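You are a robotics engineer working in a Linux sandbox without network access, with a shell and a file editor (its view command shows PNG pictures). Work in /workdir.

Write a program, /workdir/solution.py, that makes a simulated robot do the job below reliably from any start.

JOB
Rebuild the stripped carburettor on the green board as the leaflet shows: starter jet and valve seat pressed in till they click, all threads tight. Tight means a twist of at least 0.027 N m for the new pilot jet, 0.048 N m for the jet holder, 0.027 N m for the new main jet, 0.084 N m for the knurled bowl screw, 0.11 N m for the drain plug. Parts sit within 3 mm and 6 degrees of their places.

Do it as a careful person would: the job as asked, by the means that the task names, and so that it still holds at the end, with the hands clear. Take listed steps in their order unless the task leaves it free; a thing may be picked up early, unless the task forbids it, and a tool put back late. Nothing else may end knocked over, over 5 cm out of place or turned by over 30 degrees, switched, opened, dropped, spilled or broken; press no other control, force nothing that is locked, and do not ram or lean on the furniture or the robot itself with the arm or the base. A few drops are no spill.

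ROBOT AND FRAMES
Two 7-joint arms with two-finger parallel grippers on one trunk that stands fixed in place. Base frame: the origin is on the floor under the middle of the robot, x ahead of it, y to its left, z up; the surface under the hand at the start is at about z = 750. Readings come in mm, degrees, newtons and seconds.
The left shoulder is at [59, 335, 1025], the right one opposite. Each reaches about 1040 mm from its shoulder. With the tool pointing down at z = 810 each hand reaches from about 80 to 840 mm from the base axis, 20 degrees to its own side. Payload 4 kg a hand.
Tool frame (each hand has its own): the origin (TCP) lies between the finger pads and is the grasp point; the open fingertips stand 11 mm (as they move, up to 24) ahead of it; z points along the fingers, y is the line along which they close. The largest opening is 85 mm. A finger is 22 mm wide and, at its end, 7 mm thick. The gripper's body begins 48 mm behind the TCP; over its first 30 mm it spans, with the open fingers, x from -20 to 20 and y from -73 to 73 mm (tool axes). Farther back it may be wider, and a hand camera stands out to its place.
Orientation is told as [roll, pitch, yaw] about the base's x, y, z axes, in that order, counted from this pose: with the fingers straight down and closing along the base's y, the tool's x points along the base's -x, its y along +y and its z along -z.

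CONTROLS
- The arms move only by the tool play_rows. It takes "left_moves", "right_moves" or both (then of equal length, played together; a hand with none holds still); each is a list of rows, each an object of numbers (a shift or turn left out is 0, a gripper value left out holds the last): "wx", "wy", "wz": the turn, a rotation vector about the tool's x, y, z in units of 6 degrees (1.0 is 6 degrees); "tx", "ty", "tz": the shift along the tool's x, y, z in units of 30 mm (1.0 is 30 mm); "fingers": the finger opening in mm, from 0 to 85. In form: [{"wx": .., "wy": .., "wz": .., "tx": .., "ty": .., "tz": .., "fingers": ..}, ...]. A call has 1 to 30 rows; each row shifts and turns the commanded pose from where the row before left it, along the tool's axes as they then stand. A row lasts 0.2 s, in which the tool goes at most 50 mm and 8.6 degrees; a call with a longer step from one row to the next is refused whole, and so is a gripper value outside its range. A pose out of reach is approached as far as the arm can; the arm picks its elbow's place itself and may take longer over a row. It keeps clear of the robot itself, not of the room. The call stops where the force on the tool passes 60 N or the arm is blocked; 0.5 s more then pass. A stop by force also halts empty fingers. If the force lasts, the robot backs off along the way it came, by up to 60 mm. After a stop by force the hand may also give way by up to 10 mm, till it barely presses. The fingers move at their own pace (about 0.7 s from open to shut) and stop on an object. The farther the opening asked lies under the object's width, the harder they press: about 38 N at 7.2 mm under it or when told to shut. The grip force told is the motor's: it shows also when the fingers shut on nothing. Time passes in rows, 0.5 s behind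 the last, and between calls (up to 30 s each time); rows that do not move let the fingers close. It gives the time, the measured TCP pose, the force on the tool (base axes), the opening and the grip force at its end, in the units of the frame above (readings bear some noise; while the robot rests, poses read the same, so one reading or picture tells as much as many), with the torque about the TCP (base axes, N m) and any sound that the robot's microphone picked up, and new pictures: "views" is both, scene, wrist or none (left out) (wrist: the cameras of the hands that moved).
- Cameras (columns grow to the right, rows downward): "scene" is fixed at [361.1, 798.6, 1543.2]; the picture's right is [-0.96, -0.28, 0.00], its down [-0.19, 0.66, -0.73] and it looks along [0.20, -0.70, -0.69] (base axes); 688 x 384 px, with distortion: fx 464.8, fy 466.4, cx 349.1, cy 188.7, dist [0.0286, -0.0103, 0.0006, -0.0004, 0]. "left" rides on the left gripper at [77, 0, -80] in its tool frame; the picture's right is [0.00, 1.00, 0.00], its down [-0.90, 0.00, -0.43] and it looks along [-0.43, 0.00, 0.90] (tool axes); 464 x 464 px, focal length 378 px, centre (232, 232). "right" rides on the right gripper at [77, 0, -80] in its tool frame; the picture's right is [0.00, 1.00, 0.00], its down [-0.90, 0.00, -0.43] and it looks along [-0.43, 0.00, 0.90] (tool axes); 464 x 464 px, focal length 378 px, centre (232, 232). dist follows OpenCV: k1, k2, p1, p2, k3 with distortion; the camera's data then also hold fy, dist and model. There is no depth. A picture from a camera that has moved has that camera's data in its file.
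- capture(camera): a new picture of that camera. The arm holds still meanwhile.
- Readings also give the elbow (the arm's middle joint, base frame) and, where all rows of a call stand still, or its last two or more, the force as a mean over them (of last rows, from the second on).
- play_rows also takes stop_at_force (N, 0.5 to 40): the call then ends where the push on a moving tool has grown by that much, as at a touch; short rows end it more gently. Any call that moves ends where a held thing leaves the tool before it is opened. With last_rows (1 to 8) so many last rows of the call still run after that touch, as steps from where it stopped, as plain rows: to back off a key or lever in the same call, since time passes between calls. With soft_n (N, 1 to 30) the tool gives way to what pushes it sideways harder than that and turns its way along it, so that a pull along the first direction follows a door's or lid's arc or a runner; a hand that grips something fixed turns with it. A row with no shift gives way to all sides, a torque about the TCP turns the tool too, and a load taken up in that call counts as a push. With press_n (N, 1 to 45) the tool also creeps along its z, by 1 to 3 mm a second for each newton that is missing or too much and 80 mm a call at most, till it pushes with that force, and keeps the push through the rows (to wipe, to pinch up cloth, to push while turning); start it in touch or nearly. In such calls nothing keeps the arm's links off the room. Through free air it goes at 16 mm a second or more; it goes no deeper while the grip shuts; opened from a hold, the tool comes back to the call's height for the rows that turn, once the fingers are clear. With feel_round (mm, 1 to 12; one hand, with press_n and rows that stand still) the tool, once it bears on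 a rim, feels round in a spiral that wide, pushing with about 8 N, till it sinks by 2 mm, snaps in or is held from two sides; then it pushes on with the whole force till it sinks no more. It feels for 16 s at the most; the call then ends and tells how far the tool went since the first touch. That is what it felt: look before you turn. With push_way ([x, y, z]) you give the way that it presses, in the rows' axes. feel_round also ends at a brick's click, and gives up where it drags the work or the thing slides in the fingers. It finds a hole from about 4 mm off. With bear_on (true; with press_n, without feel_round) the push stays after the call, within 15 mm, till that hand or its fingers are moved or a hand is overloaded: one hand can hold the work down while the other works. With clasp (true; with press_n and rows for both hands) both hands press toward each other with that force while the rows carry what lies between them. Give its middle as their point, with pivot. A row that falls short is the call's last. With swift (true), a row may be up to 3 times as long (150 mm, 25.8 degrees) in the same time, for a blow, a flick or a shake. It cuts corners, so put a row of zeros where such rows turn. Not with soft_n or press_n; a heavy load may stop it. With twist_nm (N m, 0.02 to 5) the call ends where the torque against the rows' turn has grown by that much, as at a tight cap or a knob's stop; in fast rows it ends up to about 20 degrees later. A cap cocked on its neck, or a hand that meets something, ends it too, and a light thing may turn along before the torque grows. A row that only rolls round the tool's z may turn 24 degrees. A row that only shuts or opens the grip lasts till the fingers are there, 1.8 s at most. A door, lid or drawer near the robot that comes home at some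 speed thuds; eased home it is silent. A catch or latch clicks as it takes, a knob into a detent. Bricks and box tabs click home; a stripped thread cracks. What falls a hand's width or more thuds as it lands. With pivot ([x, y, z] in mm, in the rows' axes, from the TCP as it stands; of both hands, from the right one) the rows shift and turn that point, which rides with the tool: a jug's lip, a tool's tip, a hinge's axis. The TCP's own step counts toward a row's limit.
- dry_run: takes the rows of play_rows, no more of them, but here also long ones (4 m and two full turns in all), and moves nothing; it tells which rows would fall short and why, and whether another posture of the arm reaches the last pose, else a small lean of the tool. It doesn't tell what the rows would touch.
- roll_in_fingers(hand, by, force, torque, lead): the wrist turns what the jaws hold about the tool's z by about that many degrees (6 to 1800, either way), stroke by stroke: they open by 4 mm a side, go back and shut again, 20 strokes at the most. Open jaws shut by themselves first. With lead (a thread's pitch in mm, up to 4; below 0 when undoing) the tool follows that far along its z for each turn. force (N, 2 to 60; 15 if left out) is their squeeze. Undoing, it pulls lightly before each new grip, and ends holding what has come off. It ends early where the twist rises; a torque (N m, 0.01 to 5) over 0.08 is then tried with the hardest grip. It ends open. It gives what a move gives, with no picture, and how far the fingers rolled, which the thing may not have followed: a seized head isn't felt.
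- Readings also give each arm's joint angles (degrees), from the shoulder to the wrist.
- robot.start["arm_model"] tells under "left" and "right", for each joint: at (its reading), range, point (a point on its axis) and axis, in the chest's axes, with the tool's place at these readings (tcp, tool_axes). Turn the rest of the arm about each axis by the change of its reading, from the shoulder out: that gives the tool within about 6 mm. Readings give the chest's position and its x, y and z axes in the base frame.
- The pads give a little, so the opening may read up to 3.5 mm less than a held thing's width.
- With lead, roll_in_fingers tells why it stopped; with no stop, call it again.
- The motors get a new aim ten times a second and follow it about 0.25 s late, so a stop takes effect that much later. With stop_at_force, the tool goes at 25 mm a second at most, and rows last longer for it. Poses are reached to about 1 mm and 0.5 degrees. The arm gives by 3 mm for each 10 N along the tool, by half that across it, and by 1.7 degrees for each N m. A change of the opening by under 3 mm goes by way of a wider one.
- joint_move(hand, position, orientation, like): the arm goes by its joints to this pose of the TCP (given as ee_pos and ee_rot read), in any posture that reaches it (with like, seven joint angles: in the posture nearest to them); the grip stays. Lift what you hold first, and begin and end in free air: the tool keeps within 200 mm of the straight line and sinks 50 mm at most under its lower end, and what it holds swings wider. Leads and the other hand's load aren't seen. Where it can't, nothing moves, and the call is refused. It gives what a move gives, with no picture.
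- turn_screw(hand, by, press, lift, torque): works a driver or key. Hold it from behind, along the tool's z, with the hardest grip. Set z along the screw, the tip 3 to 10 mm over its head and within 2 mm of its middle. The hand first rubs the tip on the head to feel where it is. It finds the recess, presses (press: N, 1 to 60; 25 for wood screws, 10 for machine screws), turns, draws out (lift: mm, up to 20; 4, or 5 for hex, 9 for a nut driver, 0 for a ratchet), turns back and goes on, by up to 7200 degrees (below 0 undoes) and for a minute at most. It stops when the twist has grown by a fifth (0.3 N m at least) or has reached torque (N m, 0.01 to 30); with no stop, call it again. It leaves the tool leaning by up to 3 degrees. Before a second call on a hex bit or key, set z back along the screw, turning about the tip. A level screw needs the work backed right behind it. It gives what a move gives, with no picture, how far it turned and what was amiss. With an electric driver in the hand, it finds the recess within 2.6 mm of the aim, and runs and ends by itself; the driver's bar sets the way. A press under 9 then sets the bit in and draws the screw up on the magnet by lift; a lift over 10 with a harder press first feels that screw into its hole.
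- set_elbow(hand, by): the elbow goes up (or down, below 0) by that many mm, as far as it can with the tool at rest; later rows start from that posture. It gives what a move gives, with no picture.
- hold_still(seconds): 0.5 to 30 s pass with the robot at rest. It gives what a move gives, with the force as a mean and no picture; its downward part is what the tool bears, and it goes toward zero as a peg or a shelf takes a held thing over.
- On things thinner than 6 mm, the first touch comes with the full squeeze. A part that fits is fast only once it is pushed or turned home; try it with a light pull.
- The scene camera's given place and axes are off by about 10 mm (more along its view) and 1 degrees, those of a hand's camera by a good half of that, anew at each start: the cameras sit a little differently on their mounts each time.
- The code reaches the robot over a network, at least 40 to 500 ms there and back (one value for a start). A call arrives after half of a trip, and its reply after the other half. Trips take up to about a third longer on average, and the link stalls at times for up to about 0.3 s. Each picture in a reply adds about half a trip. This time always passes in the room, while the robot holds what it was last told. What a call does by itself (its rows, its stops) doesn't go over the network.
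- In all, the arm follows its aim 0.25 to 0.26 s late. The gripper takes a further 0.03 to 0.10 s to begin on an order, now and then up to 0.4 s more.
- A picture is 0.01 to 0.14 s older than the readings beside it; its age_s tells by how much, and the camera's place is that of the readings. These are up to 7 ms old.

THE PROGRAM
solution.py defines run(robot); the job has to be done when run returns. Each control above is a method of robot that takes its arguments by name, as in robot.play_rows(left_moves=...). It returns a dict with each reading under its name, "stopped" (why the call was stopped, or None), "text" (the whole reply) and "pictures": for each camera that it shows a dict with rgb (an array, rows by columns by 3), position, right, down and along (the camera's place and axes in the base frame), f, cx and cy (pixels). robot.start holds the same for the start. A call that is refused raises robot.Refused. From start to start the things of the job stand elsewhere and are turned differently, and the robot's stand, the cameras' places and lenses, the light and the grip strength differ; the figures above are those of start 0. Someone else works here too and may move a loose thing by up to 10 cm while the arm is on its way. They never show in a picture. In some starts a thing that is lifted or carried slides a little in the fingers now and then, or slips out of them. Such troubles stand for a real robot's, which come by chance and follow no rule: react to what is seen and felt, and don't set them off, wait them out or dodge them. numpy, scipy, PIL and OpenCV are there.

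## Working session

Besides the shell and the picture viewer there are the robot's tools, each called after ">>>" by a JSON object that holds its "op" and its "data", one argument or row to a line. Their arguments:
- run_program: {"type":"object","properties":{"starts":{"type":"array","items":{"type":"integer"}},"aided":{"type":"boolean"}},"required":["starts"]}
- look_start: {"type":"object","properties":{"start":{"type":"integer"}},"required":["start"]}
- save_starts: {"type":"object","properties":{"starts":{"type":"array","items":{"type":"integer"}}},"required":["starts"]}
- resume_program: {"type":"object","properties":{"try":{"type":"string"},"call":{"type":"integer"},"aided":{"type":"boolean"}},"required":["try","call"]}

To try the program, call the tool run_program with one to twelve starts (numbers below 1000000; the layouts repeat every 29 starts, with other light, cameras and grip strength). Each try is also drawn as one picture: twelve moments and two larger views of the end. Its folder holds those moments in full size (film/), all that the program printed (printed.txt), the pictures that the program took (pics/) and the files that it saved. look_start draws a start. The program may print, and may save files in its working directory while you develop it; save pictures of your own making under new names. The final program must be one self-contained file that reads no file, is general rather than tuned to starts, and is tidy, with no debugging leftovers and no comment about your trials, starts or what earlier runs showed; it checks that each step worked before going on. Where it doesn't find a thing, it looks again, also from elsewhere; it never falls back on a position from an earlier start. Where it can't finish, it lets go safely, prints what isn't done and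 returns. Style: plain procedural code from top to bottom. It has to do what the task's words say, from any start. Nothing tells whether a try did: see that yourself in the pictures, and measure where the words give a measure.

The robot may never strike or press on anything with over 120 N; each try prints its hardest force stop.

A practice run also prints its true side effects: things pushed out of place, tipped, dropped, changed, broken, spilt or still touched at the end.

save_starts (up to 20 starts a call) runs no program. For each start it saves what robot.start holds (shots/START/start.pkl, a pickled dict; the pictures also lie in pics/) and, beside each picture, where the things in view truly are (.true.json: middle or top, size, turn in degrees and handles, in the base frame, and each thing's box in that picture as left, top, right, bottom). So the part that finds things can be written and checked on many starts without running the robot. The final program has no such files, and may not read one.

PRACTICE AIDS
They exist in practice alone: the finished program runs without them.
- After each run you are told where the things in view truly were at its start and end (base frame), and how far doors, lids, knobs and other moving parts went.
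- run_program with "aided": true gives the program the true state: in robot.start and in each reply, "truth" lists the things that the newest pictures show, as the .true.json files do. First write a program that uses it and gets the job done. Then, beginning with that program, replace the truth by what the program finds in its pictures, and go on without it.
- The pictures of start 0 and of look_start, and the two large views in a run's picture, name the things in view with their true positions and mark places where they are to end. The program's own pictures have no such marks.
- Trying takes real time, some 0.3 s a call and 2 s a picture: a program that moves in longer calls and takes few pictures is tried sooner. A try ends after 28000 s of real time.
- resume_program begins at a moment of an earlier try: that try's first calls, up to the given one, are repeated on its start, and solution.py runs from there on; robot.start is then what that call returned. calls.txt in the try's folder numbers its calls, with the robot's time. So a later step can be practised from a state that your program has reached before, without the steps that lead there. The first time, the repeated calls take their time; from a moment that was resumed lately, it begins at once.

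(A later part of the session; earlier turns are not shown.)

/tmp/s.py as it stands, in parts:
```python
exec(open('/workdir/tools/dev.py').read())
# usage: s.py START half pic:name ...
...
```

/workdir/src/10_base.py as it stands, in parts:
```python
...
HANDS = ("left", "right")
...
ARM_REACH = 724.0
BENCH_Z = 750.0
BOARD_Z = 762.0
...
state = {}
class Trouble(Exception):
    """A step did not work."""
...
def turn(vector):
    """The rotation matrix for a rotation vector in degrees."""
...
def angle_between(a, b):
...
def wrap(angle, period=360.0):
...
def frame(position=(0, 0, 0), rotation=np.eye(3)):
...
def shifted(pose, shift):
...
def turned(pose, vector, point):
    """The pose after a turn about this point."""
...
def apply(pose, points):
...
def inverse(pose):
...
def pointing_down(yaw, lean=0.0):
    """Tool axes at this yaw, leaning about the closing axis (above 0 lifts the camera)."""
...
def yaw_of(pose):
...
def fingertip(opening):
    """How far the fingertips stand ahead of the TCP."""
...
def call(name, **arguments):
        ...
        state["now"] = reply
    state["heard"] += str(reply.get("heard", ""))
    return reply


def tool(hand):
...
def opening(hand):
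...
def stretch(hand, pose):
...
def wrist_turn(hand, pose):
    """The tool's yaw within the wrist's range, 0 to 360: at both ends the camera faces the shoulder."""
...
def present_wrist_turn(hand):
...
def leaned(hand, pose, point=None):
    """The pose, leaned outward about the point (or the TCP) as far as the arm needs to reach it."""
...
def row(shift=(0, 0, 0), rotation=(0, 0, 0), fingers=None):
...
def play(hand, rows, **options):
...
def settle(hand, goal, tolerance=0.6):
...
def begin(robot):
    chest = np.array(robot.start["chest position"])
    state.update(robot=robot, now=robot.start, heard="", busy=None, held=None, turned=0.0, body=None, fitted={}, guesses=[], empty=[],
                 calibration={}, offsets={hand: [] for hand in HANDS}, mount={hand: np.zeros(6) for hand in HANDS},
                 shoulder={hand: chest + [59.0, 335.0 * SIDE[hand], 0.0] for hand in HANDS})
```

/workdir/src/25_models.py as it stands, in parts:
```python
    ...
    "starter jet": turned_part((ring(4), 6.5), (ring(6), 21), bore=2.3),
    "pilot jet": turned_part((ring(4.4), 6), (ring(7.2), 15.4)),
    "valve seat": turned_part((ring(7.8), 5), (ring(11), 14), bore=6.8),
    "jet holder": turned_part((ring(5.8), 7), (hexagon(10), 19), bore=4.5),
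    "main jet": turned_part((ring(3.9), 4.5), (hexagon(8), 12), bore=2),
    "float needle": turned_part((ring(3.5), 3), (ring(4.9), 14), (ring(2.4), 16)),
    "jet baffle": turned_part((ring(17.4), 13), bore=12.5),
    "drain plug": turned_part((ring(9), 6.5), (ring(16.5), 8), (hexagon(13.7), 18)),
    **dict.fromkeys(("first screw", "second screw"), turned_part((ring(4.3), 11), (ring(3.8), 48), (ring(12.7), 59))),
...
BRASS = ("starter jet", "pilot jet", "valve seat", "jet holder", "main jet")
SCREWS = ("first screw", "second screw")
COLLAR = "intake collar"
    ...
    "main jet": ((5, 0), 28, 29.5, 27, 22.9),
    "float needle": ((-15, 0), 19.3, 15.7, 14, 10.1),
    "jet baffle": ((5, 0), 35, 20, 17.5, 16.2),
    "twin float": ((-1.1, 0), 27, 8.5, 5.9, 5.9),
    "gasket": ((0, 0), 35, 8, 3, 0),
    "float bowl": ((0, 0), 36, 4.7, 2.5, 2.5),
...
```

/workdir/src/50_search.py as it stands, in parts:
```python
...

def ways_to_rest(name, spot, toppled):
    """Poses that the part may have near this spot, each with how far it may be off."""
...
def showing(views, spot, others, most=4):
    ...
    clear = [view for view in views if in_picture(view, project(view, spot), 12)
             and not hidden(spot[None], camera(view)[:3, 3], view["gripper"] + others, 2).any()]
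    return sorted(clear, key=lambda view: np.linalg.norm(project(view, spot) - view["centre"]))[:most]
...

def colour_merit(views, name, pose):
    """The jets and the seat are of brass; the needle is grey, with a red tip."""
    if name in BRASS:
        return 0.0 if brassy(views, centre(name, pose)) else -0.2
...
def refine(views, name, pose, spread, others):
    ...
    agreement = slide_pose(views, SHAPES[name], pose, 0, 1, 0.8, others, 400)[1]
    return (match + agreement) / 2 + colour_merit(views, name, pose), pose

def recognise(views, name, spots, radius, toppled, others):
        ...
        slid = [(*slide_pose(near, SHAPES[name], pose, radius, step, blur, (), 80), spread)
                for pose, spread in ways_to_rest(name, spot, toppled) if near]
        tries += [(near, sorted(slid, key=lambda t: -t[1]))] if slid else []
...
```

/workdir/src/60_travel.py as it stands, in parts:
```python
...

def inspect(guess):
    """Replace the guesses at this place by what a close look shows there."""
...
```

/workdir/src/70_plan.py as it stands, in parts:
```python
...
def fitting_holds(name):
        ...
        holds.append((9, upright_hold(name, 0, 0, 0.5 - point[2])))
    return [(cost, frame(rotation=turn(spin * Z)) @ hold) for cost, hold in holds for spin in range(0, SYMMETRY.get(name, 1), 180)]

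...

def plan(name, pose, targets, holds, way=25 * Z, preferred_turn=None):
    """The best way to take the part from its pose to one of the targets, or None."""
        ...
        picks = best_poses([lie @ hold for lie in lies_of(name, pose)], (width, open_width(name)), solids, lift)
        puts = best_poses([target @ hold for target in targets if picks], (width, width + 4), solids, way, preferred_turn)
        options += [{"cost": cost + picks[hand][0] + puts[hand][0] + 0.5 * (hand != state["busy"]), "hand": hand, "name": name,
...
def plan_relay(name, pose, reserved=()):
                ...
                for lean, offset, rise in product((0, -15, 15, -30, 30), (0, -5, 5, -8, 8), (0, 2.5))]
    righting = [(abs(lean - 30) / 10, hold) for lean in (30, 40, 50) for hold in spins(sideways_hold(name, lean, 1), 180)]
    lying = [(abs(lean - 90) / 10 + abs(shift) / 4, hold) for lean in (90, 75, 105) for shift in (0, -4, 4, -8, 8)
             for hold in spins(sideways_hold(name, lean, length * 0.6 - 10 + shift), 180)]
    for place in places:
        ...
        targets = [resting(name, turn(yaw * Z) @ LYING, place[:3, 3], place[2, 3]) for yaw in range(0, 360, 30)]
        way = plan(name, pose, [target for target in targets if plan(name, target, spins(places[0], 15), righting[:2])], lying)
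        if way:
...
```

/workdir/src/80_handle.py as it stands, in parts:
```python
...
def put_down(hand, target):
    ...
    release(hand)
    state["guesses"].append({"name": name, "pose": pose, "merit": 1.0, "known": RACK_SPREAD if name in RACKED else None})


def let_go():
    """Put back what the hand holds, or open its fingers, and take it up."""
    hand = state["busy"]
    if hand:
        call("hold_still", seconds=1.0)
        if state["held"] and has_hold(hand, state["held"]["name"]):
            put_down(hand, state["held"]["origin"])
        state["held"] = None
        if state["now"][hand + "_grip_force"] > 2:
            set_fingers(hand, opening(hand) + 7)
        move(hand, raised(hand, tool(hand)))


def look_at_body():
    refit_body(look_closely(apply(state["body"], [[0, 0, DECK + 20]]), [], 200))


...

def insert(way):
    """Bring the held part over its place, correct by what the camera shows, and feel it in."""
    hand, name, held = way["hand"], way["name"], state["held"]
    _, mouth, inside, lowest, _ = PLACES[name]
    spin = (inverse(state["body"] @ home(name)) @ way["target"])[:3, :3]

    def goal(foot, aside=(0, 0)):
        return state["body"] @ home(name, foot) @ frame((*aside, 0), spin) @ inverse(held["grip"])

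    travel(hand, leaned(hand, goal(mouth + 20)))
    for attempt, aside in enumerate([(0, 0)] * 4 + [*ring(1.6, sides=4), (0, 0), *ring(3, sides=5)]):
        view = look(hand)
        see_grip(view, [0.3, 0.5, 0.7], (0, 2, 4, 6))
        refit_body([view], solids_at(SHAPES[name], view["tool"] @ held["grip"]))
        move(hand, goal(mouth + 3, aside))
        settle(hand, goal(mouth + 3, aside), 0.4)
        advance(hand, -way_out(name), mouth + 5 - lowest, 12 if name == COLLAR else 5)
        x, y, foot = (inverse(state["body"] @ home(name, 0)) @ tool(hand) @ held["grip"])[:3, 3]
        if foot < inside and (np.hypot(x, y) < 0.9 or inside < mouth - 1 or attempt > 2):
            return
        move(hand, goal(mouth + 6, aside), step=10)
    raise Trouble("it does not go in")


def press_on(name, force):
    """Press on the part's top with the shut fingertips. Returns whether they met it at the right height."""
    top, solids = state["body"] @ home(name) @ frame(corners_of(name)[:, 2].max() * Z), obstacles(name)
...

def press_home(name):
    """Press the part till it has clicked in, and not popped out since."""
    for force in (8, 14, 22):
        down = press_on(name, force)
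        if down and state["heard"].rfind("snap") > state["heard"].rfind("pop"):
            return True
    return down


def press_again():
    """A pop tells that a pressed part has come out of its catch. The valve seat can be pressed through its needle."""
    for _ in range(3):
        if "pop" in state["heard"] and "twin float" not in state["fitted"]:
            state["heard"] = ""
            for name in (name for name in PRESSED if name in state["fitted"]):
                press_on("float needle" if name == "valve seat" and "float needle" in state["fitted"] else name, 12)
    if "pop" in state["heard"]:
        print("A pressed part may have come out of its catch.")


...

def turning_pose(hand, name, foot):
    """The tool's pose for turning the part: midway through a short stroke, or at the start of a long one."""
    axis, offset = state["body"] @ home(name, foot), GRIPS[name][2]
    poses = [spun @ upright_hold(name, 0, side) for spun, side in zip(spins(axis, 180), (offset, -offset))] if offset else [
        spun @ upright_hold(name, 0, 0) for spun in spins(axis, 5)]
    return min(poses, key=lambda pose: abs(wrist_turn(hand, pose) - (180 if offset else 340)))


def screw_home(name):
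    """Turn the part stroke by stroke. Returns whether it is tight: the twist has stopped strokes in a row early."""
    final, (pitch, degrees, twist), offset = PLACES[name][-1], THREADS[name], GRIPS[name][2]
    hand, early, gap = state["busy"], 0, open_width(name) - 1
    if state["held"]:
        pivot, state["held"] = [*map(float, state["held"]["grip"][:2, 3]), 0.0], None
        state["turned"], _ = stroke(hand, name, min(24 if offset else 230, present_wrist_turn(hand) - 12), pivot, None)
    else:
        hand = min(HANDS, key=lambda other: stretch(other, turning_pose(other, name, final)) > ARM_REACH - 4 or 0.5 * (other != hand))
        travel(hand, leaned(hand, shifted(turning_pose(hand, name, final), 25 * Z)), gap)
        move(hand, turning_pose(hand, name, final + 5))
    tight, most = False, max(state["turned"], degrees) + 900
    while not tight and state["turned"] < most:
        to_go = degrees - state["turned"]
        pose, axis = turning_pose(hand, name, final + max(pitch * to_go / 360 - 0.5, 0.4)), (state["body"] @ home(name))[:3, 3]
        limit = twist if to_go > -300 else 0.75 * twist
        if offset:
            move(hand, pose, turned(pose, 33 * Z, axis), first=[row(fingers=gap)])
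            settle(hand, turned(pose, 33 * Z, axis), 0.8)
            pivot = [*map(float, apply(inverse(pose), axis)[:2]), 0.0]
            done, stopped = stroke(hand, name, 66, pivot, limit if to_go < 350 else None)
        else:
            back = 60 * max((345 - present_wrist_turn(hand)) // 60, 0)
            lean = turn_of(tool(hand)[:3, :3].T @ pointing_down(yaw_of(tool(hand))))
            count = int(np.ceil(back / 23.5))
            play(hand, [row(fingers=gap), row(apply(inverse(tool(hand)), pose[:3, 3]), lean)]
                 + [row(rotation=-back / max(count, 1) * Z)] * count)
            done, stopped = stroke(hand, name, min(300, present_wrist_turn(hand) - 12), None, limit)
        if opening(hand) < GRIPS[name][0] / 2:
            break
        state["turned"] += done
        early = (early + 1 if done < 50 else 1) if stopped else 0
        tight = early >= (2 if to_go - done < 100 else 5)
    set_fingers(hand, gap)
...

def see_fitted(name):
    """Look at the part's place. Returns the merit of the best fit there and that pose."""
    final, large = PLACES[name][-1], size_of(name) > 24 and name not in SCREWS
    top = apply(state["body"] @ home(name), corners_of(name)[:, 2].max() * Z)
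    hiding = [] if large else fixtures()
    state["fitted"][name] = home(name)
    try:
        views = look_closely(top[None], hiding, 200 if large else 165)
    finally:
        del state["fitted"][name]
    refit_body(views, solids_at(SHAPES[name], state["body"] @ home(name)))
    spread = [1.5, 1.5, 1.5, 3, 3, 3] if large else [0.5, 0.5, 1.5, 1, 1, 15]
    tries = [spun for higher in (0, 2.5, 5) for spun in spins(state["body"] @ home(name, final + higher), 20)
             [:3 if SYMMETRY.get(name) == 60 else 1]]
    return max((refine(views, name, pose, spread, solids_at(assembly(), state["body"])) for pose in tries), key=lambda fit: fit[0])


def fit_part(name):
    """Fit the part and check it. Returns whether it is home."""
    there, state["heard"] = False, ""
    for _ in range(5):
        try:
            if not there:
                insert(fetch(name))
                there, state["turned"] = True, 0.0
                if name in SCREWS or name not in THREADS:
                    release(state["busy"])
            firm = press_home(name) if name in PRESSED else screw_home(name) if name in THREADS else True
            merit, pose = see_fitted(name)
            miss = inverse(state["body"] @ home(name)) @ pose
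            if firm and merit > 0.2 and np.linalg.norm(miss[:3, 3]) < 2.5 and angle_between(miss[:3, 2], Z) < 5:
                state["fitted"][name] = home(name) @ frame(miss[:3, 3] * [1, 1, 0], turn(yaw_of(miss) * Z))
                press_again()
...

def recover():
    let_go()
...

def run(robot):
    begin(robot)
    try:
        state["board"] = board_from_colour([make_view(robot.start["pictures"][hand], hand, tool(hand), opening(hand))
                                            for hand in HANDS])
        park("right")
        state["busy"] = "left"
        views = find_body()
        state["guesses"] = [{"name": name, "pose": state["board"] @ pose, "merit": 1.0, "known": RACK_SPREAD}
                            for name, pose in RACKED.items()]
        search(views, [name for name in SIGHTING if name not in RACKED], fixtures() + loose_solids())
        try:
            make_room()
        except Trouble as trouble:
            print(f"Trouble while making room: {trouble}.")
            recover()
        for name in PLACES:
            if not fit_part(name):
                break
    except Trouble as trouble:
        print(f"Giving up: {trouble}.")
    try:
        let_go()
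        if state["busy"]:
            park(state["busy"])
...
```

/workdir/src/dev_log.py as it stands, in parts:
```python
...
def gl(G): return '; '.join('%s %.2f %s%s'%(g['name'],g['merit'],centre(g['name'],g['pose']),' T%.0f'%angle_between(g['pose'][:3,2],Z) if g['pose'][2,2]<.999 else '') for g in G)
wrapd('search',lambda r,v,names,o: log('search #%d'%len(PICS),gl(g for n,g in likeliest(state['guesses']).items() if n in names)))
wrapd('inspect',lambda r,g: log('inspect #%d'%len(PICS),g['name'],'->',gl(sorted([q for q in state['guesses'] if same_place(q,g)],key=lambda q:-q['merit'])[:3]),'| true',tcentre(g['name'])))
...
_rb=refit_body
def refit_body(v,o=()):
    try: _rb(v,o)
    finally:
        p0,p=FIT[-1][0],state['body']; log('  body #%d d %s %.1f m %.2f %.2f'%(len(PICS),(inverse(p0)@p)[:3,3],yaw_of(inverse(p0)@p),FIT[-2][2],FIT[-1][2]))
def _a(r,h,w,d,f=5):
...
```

```bash
cd /workdir; export OMP_NUM_THREADS=1; cp -r src /tmp/src_028; cat tools/ed.py; cat > /tmp/e.py <<'E'
import sys; sys.path.insert(0,'/workdir/tools')
from ed import sub, fn
B,M,V,W,S,T,P,H=['/workdir/src/%s.py'%n for n in '10_base 25_models 30_vision 40_world 50_search 60_travel 70_plan 80_handle'.split()]
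sub(M,'turned_part((ring(4.4), 6), (ring(7.2), 15.4))','turned_part((ring(4), 6.6), (ring(7.2), 15.4))')
sub(M,'(ring(3.9), 4.5), (hexagon(8), 12)','(ring(3.9), 5), (hexagon(8), 12)')
sub(M,'(ring(9), 6.5), (ring(16.5), 8), (hexagon','(ring(9), 7), (ring(16.3), 8.5), (hexagon')
sub(M,'"float needle": ((-15, 0), 19.3, 15.7, 14, 10.1)','"float needle": ((-15, 0), 19.3, 16, 16.3, 10.1)')
sub(M,'"gasket": ((0, 0), 35, 8, 3, 0)','"gasket": ((0, 0), 35, 3.9, 3, 0)')
sub(M,'''SCREWS = ("first''','''THIN = {"gasket": mark(rectangle(-39, 39, -27.9, 27.9, 6), 2), "copper washer": mark(ring(14), 2)}  # with their middle lines
SCREWS = ("first''')

sub(B,'''    state["heard"] += str(reply.get("heard", ""))
''','''    heard = str(reply.get("heard", ""))
    state["unlatched"] += heard.count("pop") - heard.count("snap")
''')
sub(B,'''heard="", busy=None, held=None, turned=0.0, body=None, fitted={}, guesses=[], empty=[],
                 calibration={},''','''busy=None, held=None, lost=None, turned=0.0, unlatched=0, body=None, fitted={},
                 guesses=[], empty=[], calibration={},
                ''')

fn(S,'ways_to_rest','''@cache
def lying(name):
    """The rotation with which the part comes to rest on its side."""
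    corners = corners_of(name) - middle_of(name)
    return max((turn(angle * X) for angle in range(78, 103)), key=lambda rotation: (corners @ rotation[2]).min())


def floors_near(spot, slack, solids):
    """The heights of what lies under and around the spot: the bench, the board or the tops of solids."""
    points = grounded([spot + [x, y, 0] for x, y in product(np.linspace(-slack, slack, 5), repeat=2)])
    for solid in near_line(solids, spot, spot - 50 * Z, 1.5 * slack):
        top = solid["corners"][:, 2].max()
        over = (np.c_[points[:, :2], np.tile([top - 0.5, -1], (len(points), 1))] @ solid["planes"].T).max(1) < 0
        points[over & (points[:, 2] < top) & (top < spot[2] + 2), 2] = top
    return [floor for floor in set(points[:, 2].round(1)) if floor > spot[2] - 65]


def ways_to_rest(name, spot, toppled, solids):
    """Poses that the part may have near this spot, each with how far it may be off."""
    slack = size_of(name)
    floors = floors_near(spot, slack / 2 + 2, solids)
    spins = [turn(spin * Z) for spin in np.arange(0, SYMMETRY.get(name, 1), 15 if slack > 20 else 20)]
    if not toppled and name not in SCREWS:
        return [(resting(name, spin, spot, floor), [2, 2, 0.2, 0.01, 0.01, 10 if name in SYMMETRY else 0.01])
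                for floor in floors for spin in spins]
    beyond = abs(apply(inverse(state["board"]), spot)[:2]) - [125, 300]
    edge_way, flat = state["board"][:3, 1 - beyond.argmax()], []
    askew = [(turn(tilt * edge_way) @ spin, BENCH_Z) for tilt in (-22, -11, 11, 22) for spin in spins
             if abs(beyond.max()) < slack + 8 and BENCH_Z > spot[2] - 65]
    if name in LARGE or name in THIN:
        askew += [(spin, floor + 3) for spin in spins for floor in floors]
    else:
        flat += [spin @ turn(180 * X) for spin in spins if name in (*BRASS, "drain plug")]
        flat += [turn(spin * Z) @ lying(name) for spin in range(0, 360, 20)]
    return ([(resting(name, rotation, spot, floor), [2, 2, 1.5, 6, 6, 10]) for rotation, floor in askew]
            + [(resting(name, rotation, spot, floor), [2, 2, 0.15, 1.5, 1.5, 10]) for rotation in flat for floor in floors])
''')
sub(S,'hidden(spot[None], camera(view)','hidden(spot[None] + 1.5 * Z, camera(view)')
sub(S,'ways_to_rest(name, spot, toppled) if near]','ways_to_rest(name, spot, toppled, others) if near]')
sub(S,'''def colour_merit(views, name, pose):
    """The jets and the seat are of brass; the needle is grey, with a red tip."""
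''','''def colour_merit(views, name, pose, others):
    """The jets and the seat are of brass, the washer is red and the gasket green; the needle is grey, with a red tip."""
    if name in THIN:
        lines = [(view, apply(pose, shown_edges(view, THIN[name], pose, others + view["gripper"])[:, :3])) for view in views]
        rgb = np.vstack([[[0, 0, 0]]] + [sample(view["rgb"], project(view, line)[None])[0] for view, line in lines if len(line)])
        return float(np.mean(green(rgb) if name == "gasket" else rgb[:, 0] > 1.25 * rgb[:, 1]) - 1) / 2
''')
sub(S,'colour_merit(views, name, pose), pose','colour_merit(views, name, pose, others), pose')
fn(S,'search','''def search(views, names, others, level=0.0, around=None):
    """Add guesses at where these parts are: standing, and toppled if that fits poorly. The level counts from the ground."""
    spots, hiding = {}, [solid for solid in others if not level or solid["corners"][:, 2].max() > BOARD_Z + level + 35]
    for toppled, name in product((False, True), names):
        chosen = likeliest(state["guesses"])
        if name not in chosen or chosen[name]["merit"] < 0.52:
            heights, size, radius, count = SIGHTING[name]
            if size not in spots:
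                spots[size] = [spot for spot, _ in peaks(views, np.add(heights, level), size, hiding)
                               if around is None or np.linalg.norm((spot - around)[:2]) < (70 if level > 60 else 150)]
            sure = [solid for guess in chosen.values() if guess["merit"] > 0.52
                    for solid in solids_at(SHAPES[guess["name"]], guess["pose"])]
            free = [spot for spot in spots[size][:count] if not near_line(sure, spot, spot, -2)
                    and (near := showing(views, spot, others)) and (name not in BRASS or brassy(near, spot))]
            state["guesses"] += recognise(views, name, free, radius + 2 * toppled, toppled, others)
''')

fn(T,'refit_body','''def refit_body(views, apart_from=None, others=()):
    """Refine the body's pose; it is taken to have been pushed only if that fits clearly better."""
    shape, starts = assembly(apart_from), [state["body"]]
    stayed = fit_pose(views, shape, state["body"], [0.5, 0.5, 0.1, 0.02, 0.02, 0.5], (2.5, 1.5, 1.5), others)
    if stayed[1] < 0.45:
        slid = [slide_pose(views, shape, state["body"] @ frame(rotation=turn(spin * Z)), 22, 2, 2.5, others)
                for spin in range(-24, 25, 3)]
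        starts += [pose for pose, _ in sorted(slid, key=lambda fit: -fit[1])[:2]]
    pushed = max((fit_pose(views, shape, pose, [3, 3, 0.1, 0.02, 0.02, 3], (8, 5, 3, 2, 1.5), others) for pose in starts),
                 key=lambda fit: fit[1])
    pose, match = pushed if pushed[1] > stayed[1] + 0.05 else stayed
    if match < 0.25:
        raise Trouble("the body is not where it was")
    state["body"] = pose


def look_at_body():
    views = look_closely(apply(state["body"], [[0, 0, DECK + 20]]), [], 200)
    refit_body(views)
    return views
''')
fn(T,'find','''def searches(around):
    """Views to search, with the levels and the point to search around: near that point first, then everywhere."""
    yield [], (), None
    if around is not None:
        yield survey(240, around), (0, 10), around
        if np.linalg.norm((around - state["body"][:3, 3])[:2]) < 150:
            yield look_at_body(), (DECK + 41 * ("float bowl" in state["fitted"]),), state["body"][:3, 3]
    yield survey(300), (0,), None
    yield survey(200), (0, 10), None


def find(name):
    """The part's pose from a close look. If it is not where it was thought to be, search again, wider and closer."""
    last, around = likeliest(state["guesses"]).get(name), state["lost"]
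    if around is None and last and last["merit"] > 0.45:
        around = centre(name, last["pose"])
    for guess in state["guesses"]:
        guess["close"] = False
    for views, levels, point in searches(around):
        for level in levels:
            search(views, [name], fixtures(), level, point)
        for _ in range(6):
            guess = likeliest(state["guesses"]).get(name)
            if guess is None:
                break
            if guess.get("close"):
                state["lost"] = None
                return guess["pose"]
            inspect(guess)
    raise Trouble("it was not found")
''')

sub(P,'''    return [(cost, frame(rotation=turn(spin * Z)) @ hold) for cost, hold in holds for spin''','''    return [(cost, turned(hold, spin * Z, point)) for cost, hold in holds for spin''')
sub(P,'''def plan(name, pose, targets''','''def over_fingertips(name, target, hold):
    """The target, raised by as much as the fingertips stand out under the part."""
    tips = apply(target @ hold, [(x, 0, fingertip(GRIPS[name][0])) for x in (-11, 11)])
    return shifted(target, max(apply(target, corners_of(name))[:, 2].min() - tips[:, 2].min(), 0) * Z)


def plan(name, pose, targets''')
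sub(P,'''        puts = best_poses([target @ hold for target in targets if picks], (width, width + 4), solids, way, preferred_turn)''',
'''        puts = best_poses([over_fingertips(name, target, hold) @ hold for target in targets if picks],
                          (width, width + 4), solids, way, preferred_turn)''')
sub(P,'''    righting = [(abs(lean - 30) / 10, hold) for lean in (30, 40, 50) for hold in spins(sideways_hold(name, lean, 1), 180)]
''','''    righting = [(abs(lean - 30) / 10, hold) for lean in (30, 40, 50)
                for hold in spins(sideways_hold(name, lean, min(length - 7.5 - lean / 4, 1)), 180)]
''')
sub(P,'''    lying = [(abs(lean - 90)''','''    sideways = [(abs(lean - 90)''')
sub(P,'''             for hold in spins(sideways_hold(name, lean, length * 0.6''','''                for hold in spins(sideways_hold(name, lean, length * 0.6''')
sub(P,'righting[:2])], lying)','righting[:2])], sideways)')

fn(H,'look_at_body','')
fn(H,'let_go','''def let_go():
    """Put back what the hand holds, or note where it was lost; then take the hand up."""
    hand, held = state["busy"], state["held"]
    if hand:
        call("hold_still", seconds=1.0)
        if held and has_hold(hand, held["name"]):
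            put_down(hand, held["origin"])
        elif held:
            state["lost"] = centre(held["name"], tool(hand) @ held["grip"])
            if np.linalg.norm((state["lost"] - centre(held["name"], held["origin"]))[:2]) < 30:
                remember(held["name"], held["origin"])
        state["held"] = None
        if state["now"][hand + "_grip_force"] > 2:
            set_fingers(hand, opening(hand) + 7)
        move(hand, raised(hand, tool(hand)))
''')
sub(H,'''    state["guesses"].append({"name": name, "pose": pose, "merit": 1.0, "known": RACK_SPREAD if name in RACKED else None})
''','''    remember(name, pose)
''')
sub(T,'''def inspect(guess):''','''def remember(name, pose, spread=None):
    """Note where the part should be. With a spread, a close look also tries this very pose."""
    state["guesses"].append({"name": name, "pose": pose, "merit": 1.0, "known": spread or name in RACKED and RACK_SPREAD})


def inspect(guess):''')
fn(H,'insert','''def insert(way):
    """Bring the held part over its place, correct by what the camera shows, and feel it in."""
    hand, name, held = way["hand"], way["name"], state["held"]
    _, mouth, inside, lowest, _ = PLACES[name]
    spin = (inverse(state["body"] @ home(name)) @ way["target"])[:3, :3]
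    stages = [mouth + 3, *[inside + 5] * (mouth - inside > 17), lowest - 2]

    def goal(foot, aside=(0, 0)):
        return state["body"] @ home(name, foot) @ frame((*aside, 0), spin) @ inverse(held["grip"])

    travel(hand, leaned(hand, goal(mouth + 20)))
    for attempt, aside in enumerate([(0, 0)] * 4 + [*ring(1.6, sides=4), (0, 0), *ring(3, sides=5)]):
        view = look(hand)
        see_grip(view, [0.3, 0.5, 0.7], (0, 2, 4, 6))
        refit_body([view], None, solids_at(SHAPES[name], view["tool"] @ held["grip"]))
        move(hand, goal(mouth + 3, aside))
        for start, end in zip(stages, stages[1:]):
            settle(hand, goal(start, aside), 0.4)
            if advance(hand, -way_out(name), start - end, 12 if name == COLLAR else 5):
                break
        x, y, foot = (inverse(state["body"] @ home(name, 0)) @ tool(hand) @ held["grip"])[:3, 3]
        if foot < inside and (np.hypot(x, y) < 0.9 or inside < mouth - 1 or attempt > 2) and has_hold(hand, name):
            return
        move(hand, goal(mouth + 6, aside), step=10)
    raise Trouble("it does not go in")
''')
fn(H,'press_home','''def press_home(name):
    """Press the part till it has clicked in, and not popped out since."""
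    for force in (8, 14, 22):
        down = press_on(name, force)
        if down and state["unlatched"] <= 0:
            return True
    return down
''')
fn(H,'press_again','''def press_again():
    """A pop tells that a pressed part has come out of its catch. The valve seat can be pressed through its needle."""
    fitted = state["fitted"]
    names = ["float needle" if "float needle" in fitted else "valve seat"] * ("twin float" not in fitted) + ["starter jet"]
    for force, name in product((10, 14, 18), names):
        if state["unlatched"] > 0 and name in fitted and "float bowl" not in fitted:
            press_on(name, force)
    if state["unlatched"] > 0:
        print("A pressed part may not be in its catch.")
''')
fn(H,'turning_pose','''def turning_pose(hand, name, foot):
    """The tool's pose for turning the part: midway through a short stroke, or at the start of a long one."""
    axis, offset = state["body"] @ home(name, foot), GRIPS[name][2]
    if not offset:
        return min((spun @ upright_hold(name, 0, 0) for spun in spins(axis, 5)), key=lambda pose: abs(wrist_turn(hand, pose) - 340))
    poses = [spun @ upright_hold(name, 0, side) for spun, side in zip(spins(axis, 180), (offset, -offset))]
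    return min((pose for pose in poses if abs(wrist_turn(hand, pose) - 180) < 125),
               key=lambda pose: abs(wrist_turn(hand, pose) - present_wrist_turn(hand)))


def short_stroke(hand, name, pose, twist):
    """Grip anew and turn the part by as much as its neighbours leave room for."""
    axis, gap = (state["body"] @ home(name))[:3, 3], open_width(name) - 1
    if abs(wrap(yaw_of(pose) - yaw_of(tool(hand)))) > 45:
        set_fingers(hand, gap)
        rise(hand, 25)
        move(hand, shifted(pose, 25 * Z))
        settle(hand, shifted(pose, 25 * Z))
    move(hand, pose, turned(pose, 33 * Z, axis), first=[row(fingers=gap)])
    settle(hand, turned(pose, 33 * Z, axis), 0.8)
    return stroke(hand, name, 66, [*map(float, apply(inverse(pose), axis)[:2]), 0.0], twist)


def long_stroke(hand, name, point, twist):
    """Open, roll the wrist back by whole sixths of a turn, grip anew at this point and turn the part."""
    back = 60 * max((345 - present_wrist_turn(hand)) // 60, 0)
    count = int(np.ceil(back / 23.5))
    play(hand, [row(fingers=open_width(name) - 1)] + [row(rotation=-back / max(count, 1) * Z)] * count)
    settle(hand, frame(point, pointing_down(yaw_of(tool(hand)))), 0.8)
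    return stroke(hand, name, min(300, present_wrist_turn(hand) - 12), None, twist)
''')
fn(H,'screw_home','''def screw_home(name):
    """Turn the part stroke by stroke. Returns whether it is tight: the twist has stopped strokes in a row early."""
    final, (pitch, degrees, twist), offset = PLACES[name][-1], THREADS[name], GRIPS[name][2]
    hand, early, aside = state["busy"], 0, np.zeros(3)
    if state["held"]:
        pivot, state["held"] = [*map(float, state["held"]["grip"][:2, 3]), 0.0], None
        state["turned"], _ = stroke(hand, name, min(24 if offset else 230, present_wrist_turn(hand) - 12), pivot, None)
    else:
        hand = min(HANDS, key=lambda other: stretch(other, turning_pose(other, name, final)) > ARM_REACH - 4 or 0.5 * (other != hand))
        pose = turning_pose(hand, name, final + 5)
        travel(hand, leaned(hand, shifted(pose, 20 * Z)), open_width(name) - 1)
        settle(hand, leaned(hand, shifted(pose, 20 * Z)))
        move(hand, pose)
    tight, most = False, max(state["turned"], degrees) + 900
    while not tight and state["turned"] < most:
        to_go = degrees - state["turned"]
        pose = turning_pose(hand, name, final + max(pitch * to_go / 360 - 0.5, 0.4))
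        limit = twist if to_go > -300 else 0.75 * twist
        if offset:
            done, stopped = short_stroke(hand, name, pose, limit if to_go < 350 else None)
        else:
            done, stopped = long_stroke(hand, name, pose[:3, 3] + aside, limit)
            pull = np.array(state["now"][hand + "_contact_force"]) * [1, 1, 0]
            aside += 0.2 * pull * (1 - 3 / max(np.linalg.norm(pull), 3))
        if opening(hand) < GRIPS[name][0] / 2:
            break
        state["turned"] += done
        early = (early + 1 if done < 50 else 1) if stopped else 0
        tight = early >= (2 if to_go - done < 100 else 5)
    set_fingers(hand, open_width(name) - 1)
    rise(hand, 25)
    return tight
''')
fn(H,'see_fitted','''def see_fitted(name):
    """Look at the part's place. Returns the merit of the best fit there and that pose."""
    final, large = PLACES[name][-1], size_of(name) > 24 and name not in SCREWS
    top = apply(state["body"] @ home(name), corners_of(name)[:, 2].max() * Z)
    views = look_closely(top[None], [] if large else fixtures(name), 200 if large else 165)
    refit_body(views, name, solids_at(SHAPES[name], state["body"] @ home(name)))
    return fit_at_place(views, name)


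def fit_at_place(views, name):
    final, large = PLACES[name][-1], size_of(name) > 24 and name not in SCREWS
    spread, others = [1.5, 1.5, 1.5, 3, 3, 3] if large else [0.5, 0.5, 1.5, 1, 1, 15], solids_at(assembly(name), state["body"])
    tries = [spun for higher in (0, 2.5, 5) for spun in spins(state["body"] @ home(name, final + higher), 20)
             [:3 if SYMMETRY.get(name) == 60 else 1]]
    tries += [pose @ frame((x, y, 0)) for pose in tries[1:] for x, y in ring(6, sides=4) if large]
    return max((refine(views, name, pose, spread, others) for pose in tries), key=lambda fit: fit[0])


def check_fitted(name):
    """Whether the part is seen at home. If it is missing, or lies askew and cannot be driven home, it counts as loose again."""
    merit, pose = see_fitted(name)
    miss = inverse(state["body"] @ home(name)) @ pose
    if merit > 0.2 and np.linalg.norm(miss[:3, 3]) < 2.5 and angle_between(miss[:3, 2], Z) < 5:
        state["fitted"][name] = home(name) @ frame(miss[:3, 3] * [1, 1, 0], turn(yaw_of(miss) * Z))
        return True
    if merit <= 0.2 or name not in (*THREADS, *PRESSED):
        del state["fitted"][name]
        state["lost"] = pose[:3, 3]
        if merit > 0.2:
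            remember(name, pose, [1, 1, 1, 3, 3, 3])
    return False
''')
fn(H,'fit_part','''def recover(name):
    """After a trouble: free the hand, find the body again, and see whether a part that was lost has dropped into its place."""
    let_go()
    try:
        look_at_body()
    except Trouble:
        find_body()
    place = (state["body"] @ home(name))[:3, 3]
    if state["lost"] is not None and np.linalg.norm((state["lost"] - place)[:2]) < 20 and see_fitted(name)[0] > 0.45:
        state["fitted"][name], state["turned"], state["lost"] = home(name), 0.0, None


def fit_part(name):
    """Fit the part and check it. Returns whether it is home."""
    troubled, state["unlatched"], state["lost"] = False, int(name in PRESSED), None
    for _ in range(8):
        try:
            if troubled:
                recover(name)
            if (troubled or not state["fitted"]) and "drain plug" not in state["fitted"]:
                make_room()
            troubled = False
            if name not in state["fitted"]:
                insert(fetch(name))
                state["fitted"][name], state["turned"] = home(name), 0.0
                if name in SCREWS or name not in THREADS:
                    release(state["busy"])
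            firm = press_home(name) if name in PRESSED else screw_home(name) if name in THREADS else True
            if check_fitted(name) and firm:
                press_again()
                return True
            print(f"The {name} is not home yet.")
        except Trouble as trouble:
            print(f"Trouble with the {name}: {trouble}.")
            troubled = True
    return False
''')
fn(H,'run','''def run(robot):
    begin(robot)
    to_do = list(PLACES)
    try:
        state["board"] = board_from_colour([make_view(robot.start["pictures"][hand], hand, tool(hand), opening(hand))
                                            for hand in HANDS])
        park("right")
        state["busy"] = "left"
        views = find_body()
        for name, pose in RACKED.items():
            remember(name, state["board"] @ pose)
        search(views, [name for name in SIGHTING if name not in RACKED], fixtures() + loose_solids())
        while to_do and fit_part(to_do[0]):
            to_do.pop(0)
    except Trouble as trouble:
        print(f"Giving up: {trouble}.")
    try:
        let_go()
        if state["busy"]:
            park(state["busy"])
    except Trouble as trouble:
        print(f"The hand could not be taken aside: {trouble}.")
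    print("Not fitted: " + ", ".join(to_do) + "." if to_do else "The carburettor is rebuilt.")
''')
s=open(H).read(); a=s.rindex('def recover():'); b=s.index('def run(robot)'); open(H,'w').write(s[:a]+s[b:])
E
python3 /tmp/e.py; sed -i 's/def refit_body(v,o=()):/def refit_body(v,a=None,o=()):/; s/try: _rb(v,o)/p0=state["body"]; FITS.clear()\n    try: _rb(v,a,o)/; s/p0,p=FIT\[-1\]\[0\],state\[.body.\]; log(/p=state["body"]; log(/; s/FIT\[-2\]\[2\],FIT\[-1\]\[2\]))/FIT[0][2],max(f[2] for f in FIT[1:])))/' src/dev_log.py; sed -i "s/lambda r,v,names,o: log('search #%d'%len(PICS)/lambda r,v,names,o,*a: log('search #%d'%len(PICS),a[:1]/" src/dev_log.py; ./mk dev_log; grep -n "^def \|^@" src/80_handle.py | tr '\n' ' '; grep -n -A5 "^_rb" src/dev_log.py
```

```text
def sub(f,a,b):
    f='/workdir/src/'+f; s=open(f).read(); assert s.count(a)==1,(f,a,s.count(a)); open(f,'w').write(s.replace(a,b))
def fn(f,name,new):
    """replace a top-level function"""
    import re
    f='/workdir/src/'+f; s=open(f).read(); m=re.search(r'^def %s\(.*?(?=\n\n\n\S|\n*\Z)'%name,s,re.S|re.M); assert m,name
    s=s[:m.start()]+new.strip('\n')+s[m.end():] if new.strip() else s[:m.start()]+s[m.end():].lstrip('\n')
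    open(f,'w').write(s)
5:def advance(hand, way, distance, force=5.0): 12:def rise(hand, height): 16:def has_hold(hand, name): 20:def see_grip(view, spread, slides=(0,)): 39:def take(way): 60:def pick_up(name, planner): 79:def release(hand): 86:def put_down(hand, target): 97:def let_go(): 110:def look_at_body(): 114:def carry_body(way): 140:def make_room(): 155:def fetch(name): 167:def insert(way): 191:def press_on(name, force): 210:def press_home(name): 219:def press_again(): 230:def stroke(hand, name, sweep, pivot, twist): 239:def turning_pose(hand, name, foot): 247:def screw_home(name): 285:def see_fitted(name): 302:def fit_part(name): 331:def recover(): 340:def run(robot): 56:_rb=refit_body
57-def refit_body(v,a=None,o=()):
58-    p0=state["body"]; FITS.clear()
59-    try: _rb(v,a,o)
60-    finally:
61-        p=state["body"]; log('  body #%d d %s %.1f m %.2f %.2f'%(len(PICS),(inverse(p0)@p)[:3,3],yaw_of(inverse(p0)@p),FIT[0][2],max(f[2] for f in FIT[1:])))Traceback (most recent call last):
  File "/tmp/e.py", line 4, in <module>
    sub(M,'turned_part((ring(4.4), 6), (ring(7.2), 15.4))','turned_part((ring(4), 6.6), (ring(7.2), 15.4))')
    ~~~^^^^^^^^^^^^^^^^^^^^^^^^^^^^^^^^^^^^^^^^^^^^^^^^^^^^^^^^^^^^^^^^^^^^^^^^^^^^^^^^^^^^^^^^^^^^^^^^^^^^^
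  File "/workdir/tools/ed.py", line 2, in sub
    f='/workdir/src/'+f; s=open(f).read(); assert s.count(a)==1,(f,a,s.count(a)); open(f,'w').write(s.replace(a,b))
                           ~~~~^^^
FileNotFoundError: [Errno 2] No such file or directory: '/workdir/src//workdir/src/25_models.py'
```

```bash
cd /workdir; ls; ls src; wc -l src/*; cat mk; cat tools/ed.py; wc /tmp/e.py
```

```text
lg
mk
pics
runs
shots
solution.py
src
start0
tools
v
10_base.py
20_shapes.py
25_models.py
30_vision.py
40_world.py
50_search.py
60_travel.py
70_plan.py
80_handle.py
dev_collect.py
dev_log.py
dev_survey.py
dev_util.py
dev_x.py
dev_x2.py
   238 src/10_base.py
   153 src/20_shapes.py
   113 src/25_models.py
   195 src/30_vision.py
    37 src/40_world.py
   251 src/50_search.py
   183 src/60_travel.py
   212 src/70_plan.py
   367 src/80_handle.py
    89 src/dev_collect.py
    87 src/dev_log.py
    38 src/dev_survey.py
   212 src/dev_util.py
    72 src/dev_x.py
    57 src/dev_x2.py
  2304 total
#!/bin/sh
cd /workdir && cat src/[0-9]*.py $(for f in "$@"; do echo src/$f.py; done) > solution.py && python3 -c "import solution"
def sub(f,a,b):
    f='/workdir/src/'+f; s=open(f).read(); assert s.count(a)==1,(f,a,s.count(a)); open(f,'w').write(s.replace(a,b))
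def fn(f,name,new):
    """replace a top-level function"""
    import re
    f='/workdir/src/'+f; s=open(f).read(); m=re.search(r'^def %s\(.*?(?=\n\n\n\S|\n*\Z)'%name,s,re.S|re.M); assert m,name
    s=s[:m.start()]+new.strip('\n')+s[m.end():] if new.strip() else s[:m.start()]+s[m.end():].lstrip('\n')
    open(f,'w').write(s)
  386  2694 21381 /tmp/e.py
```

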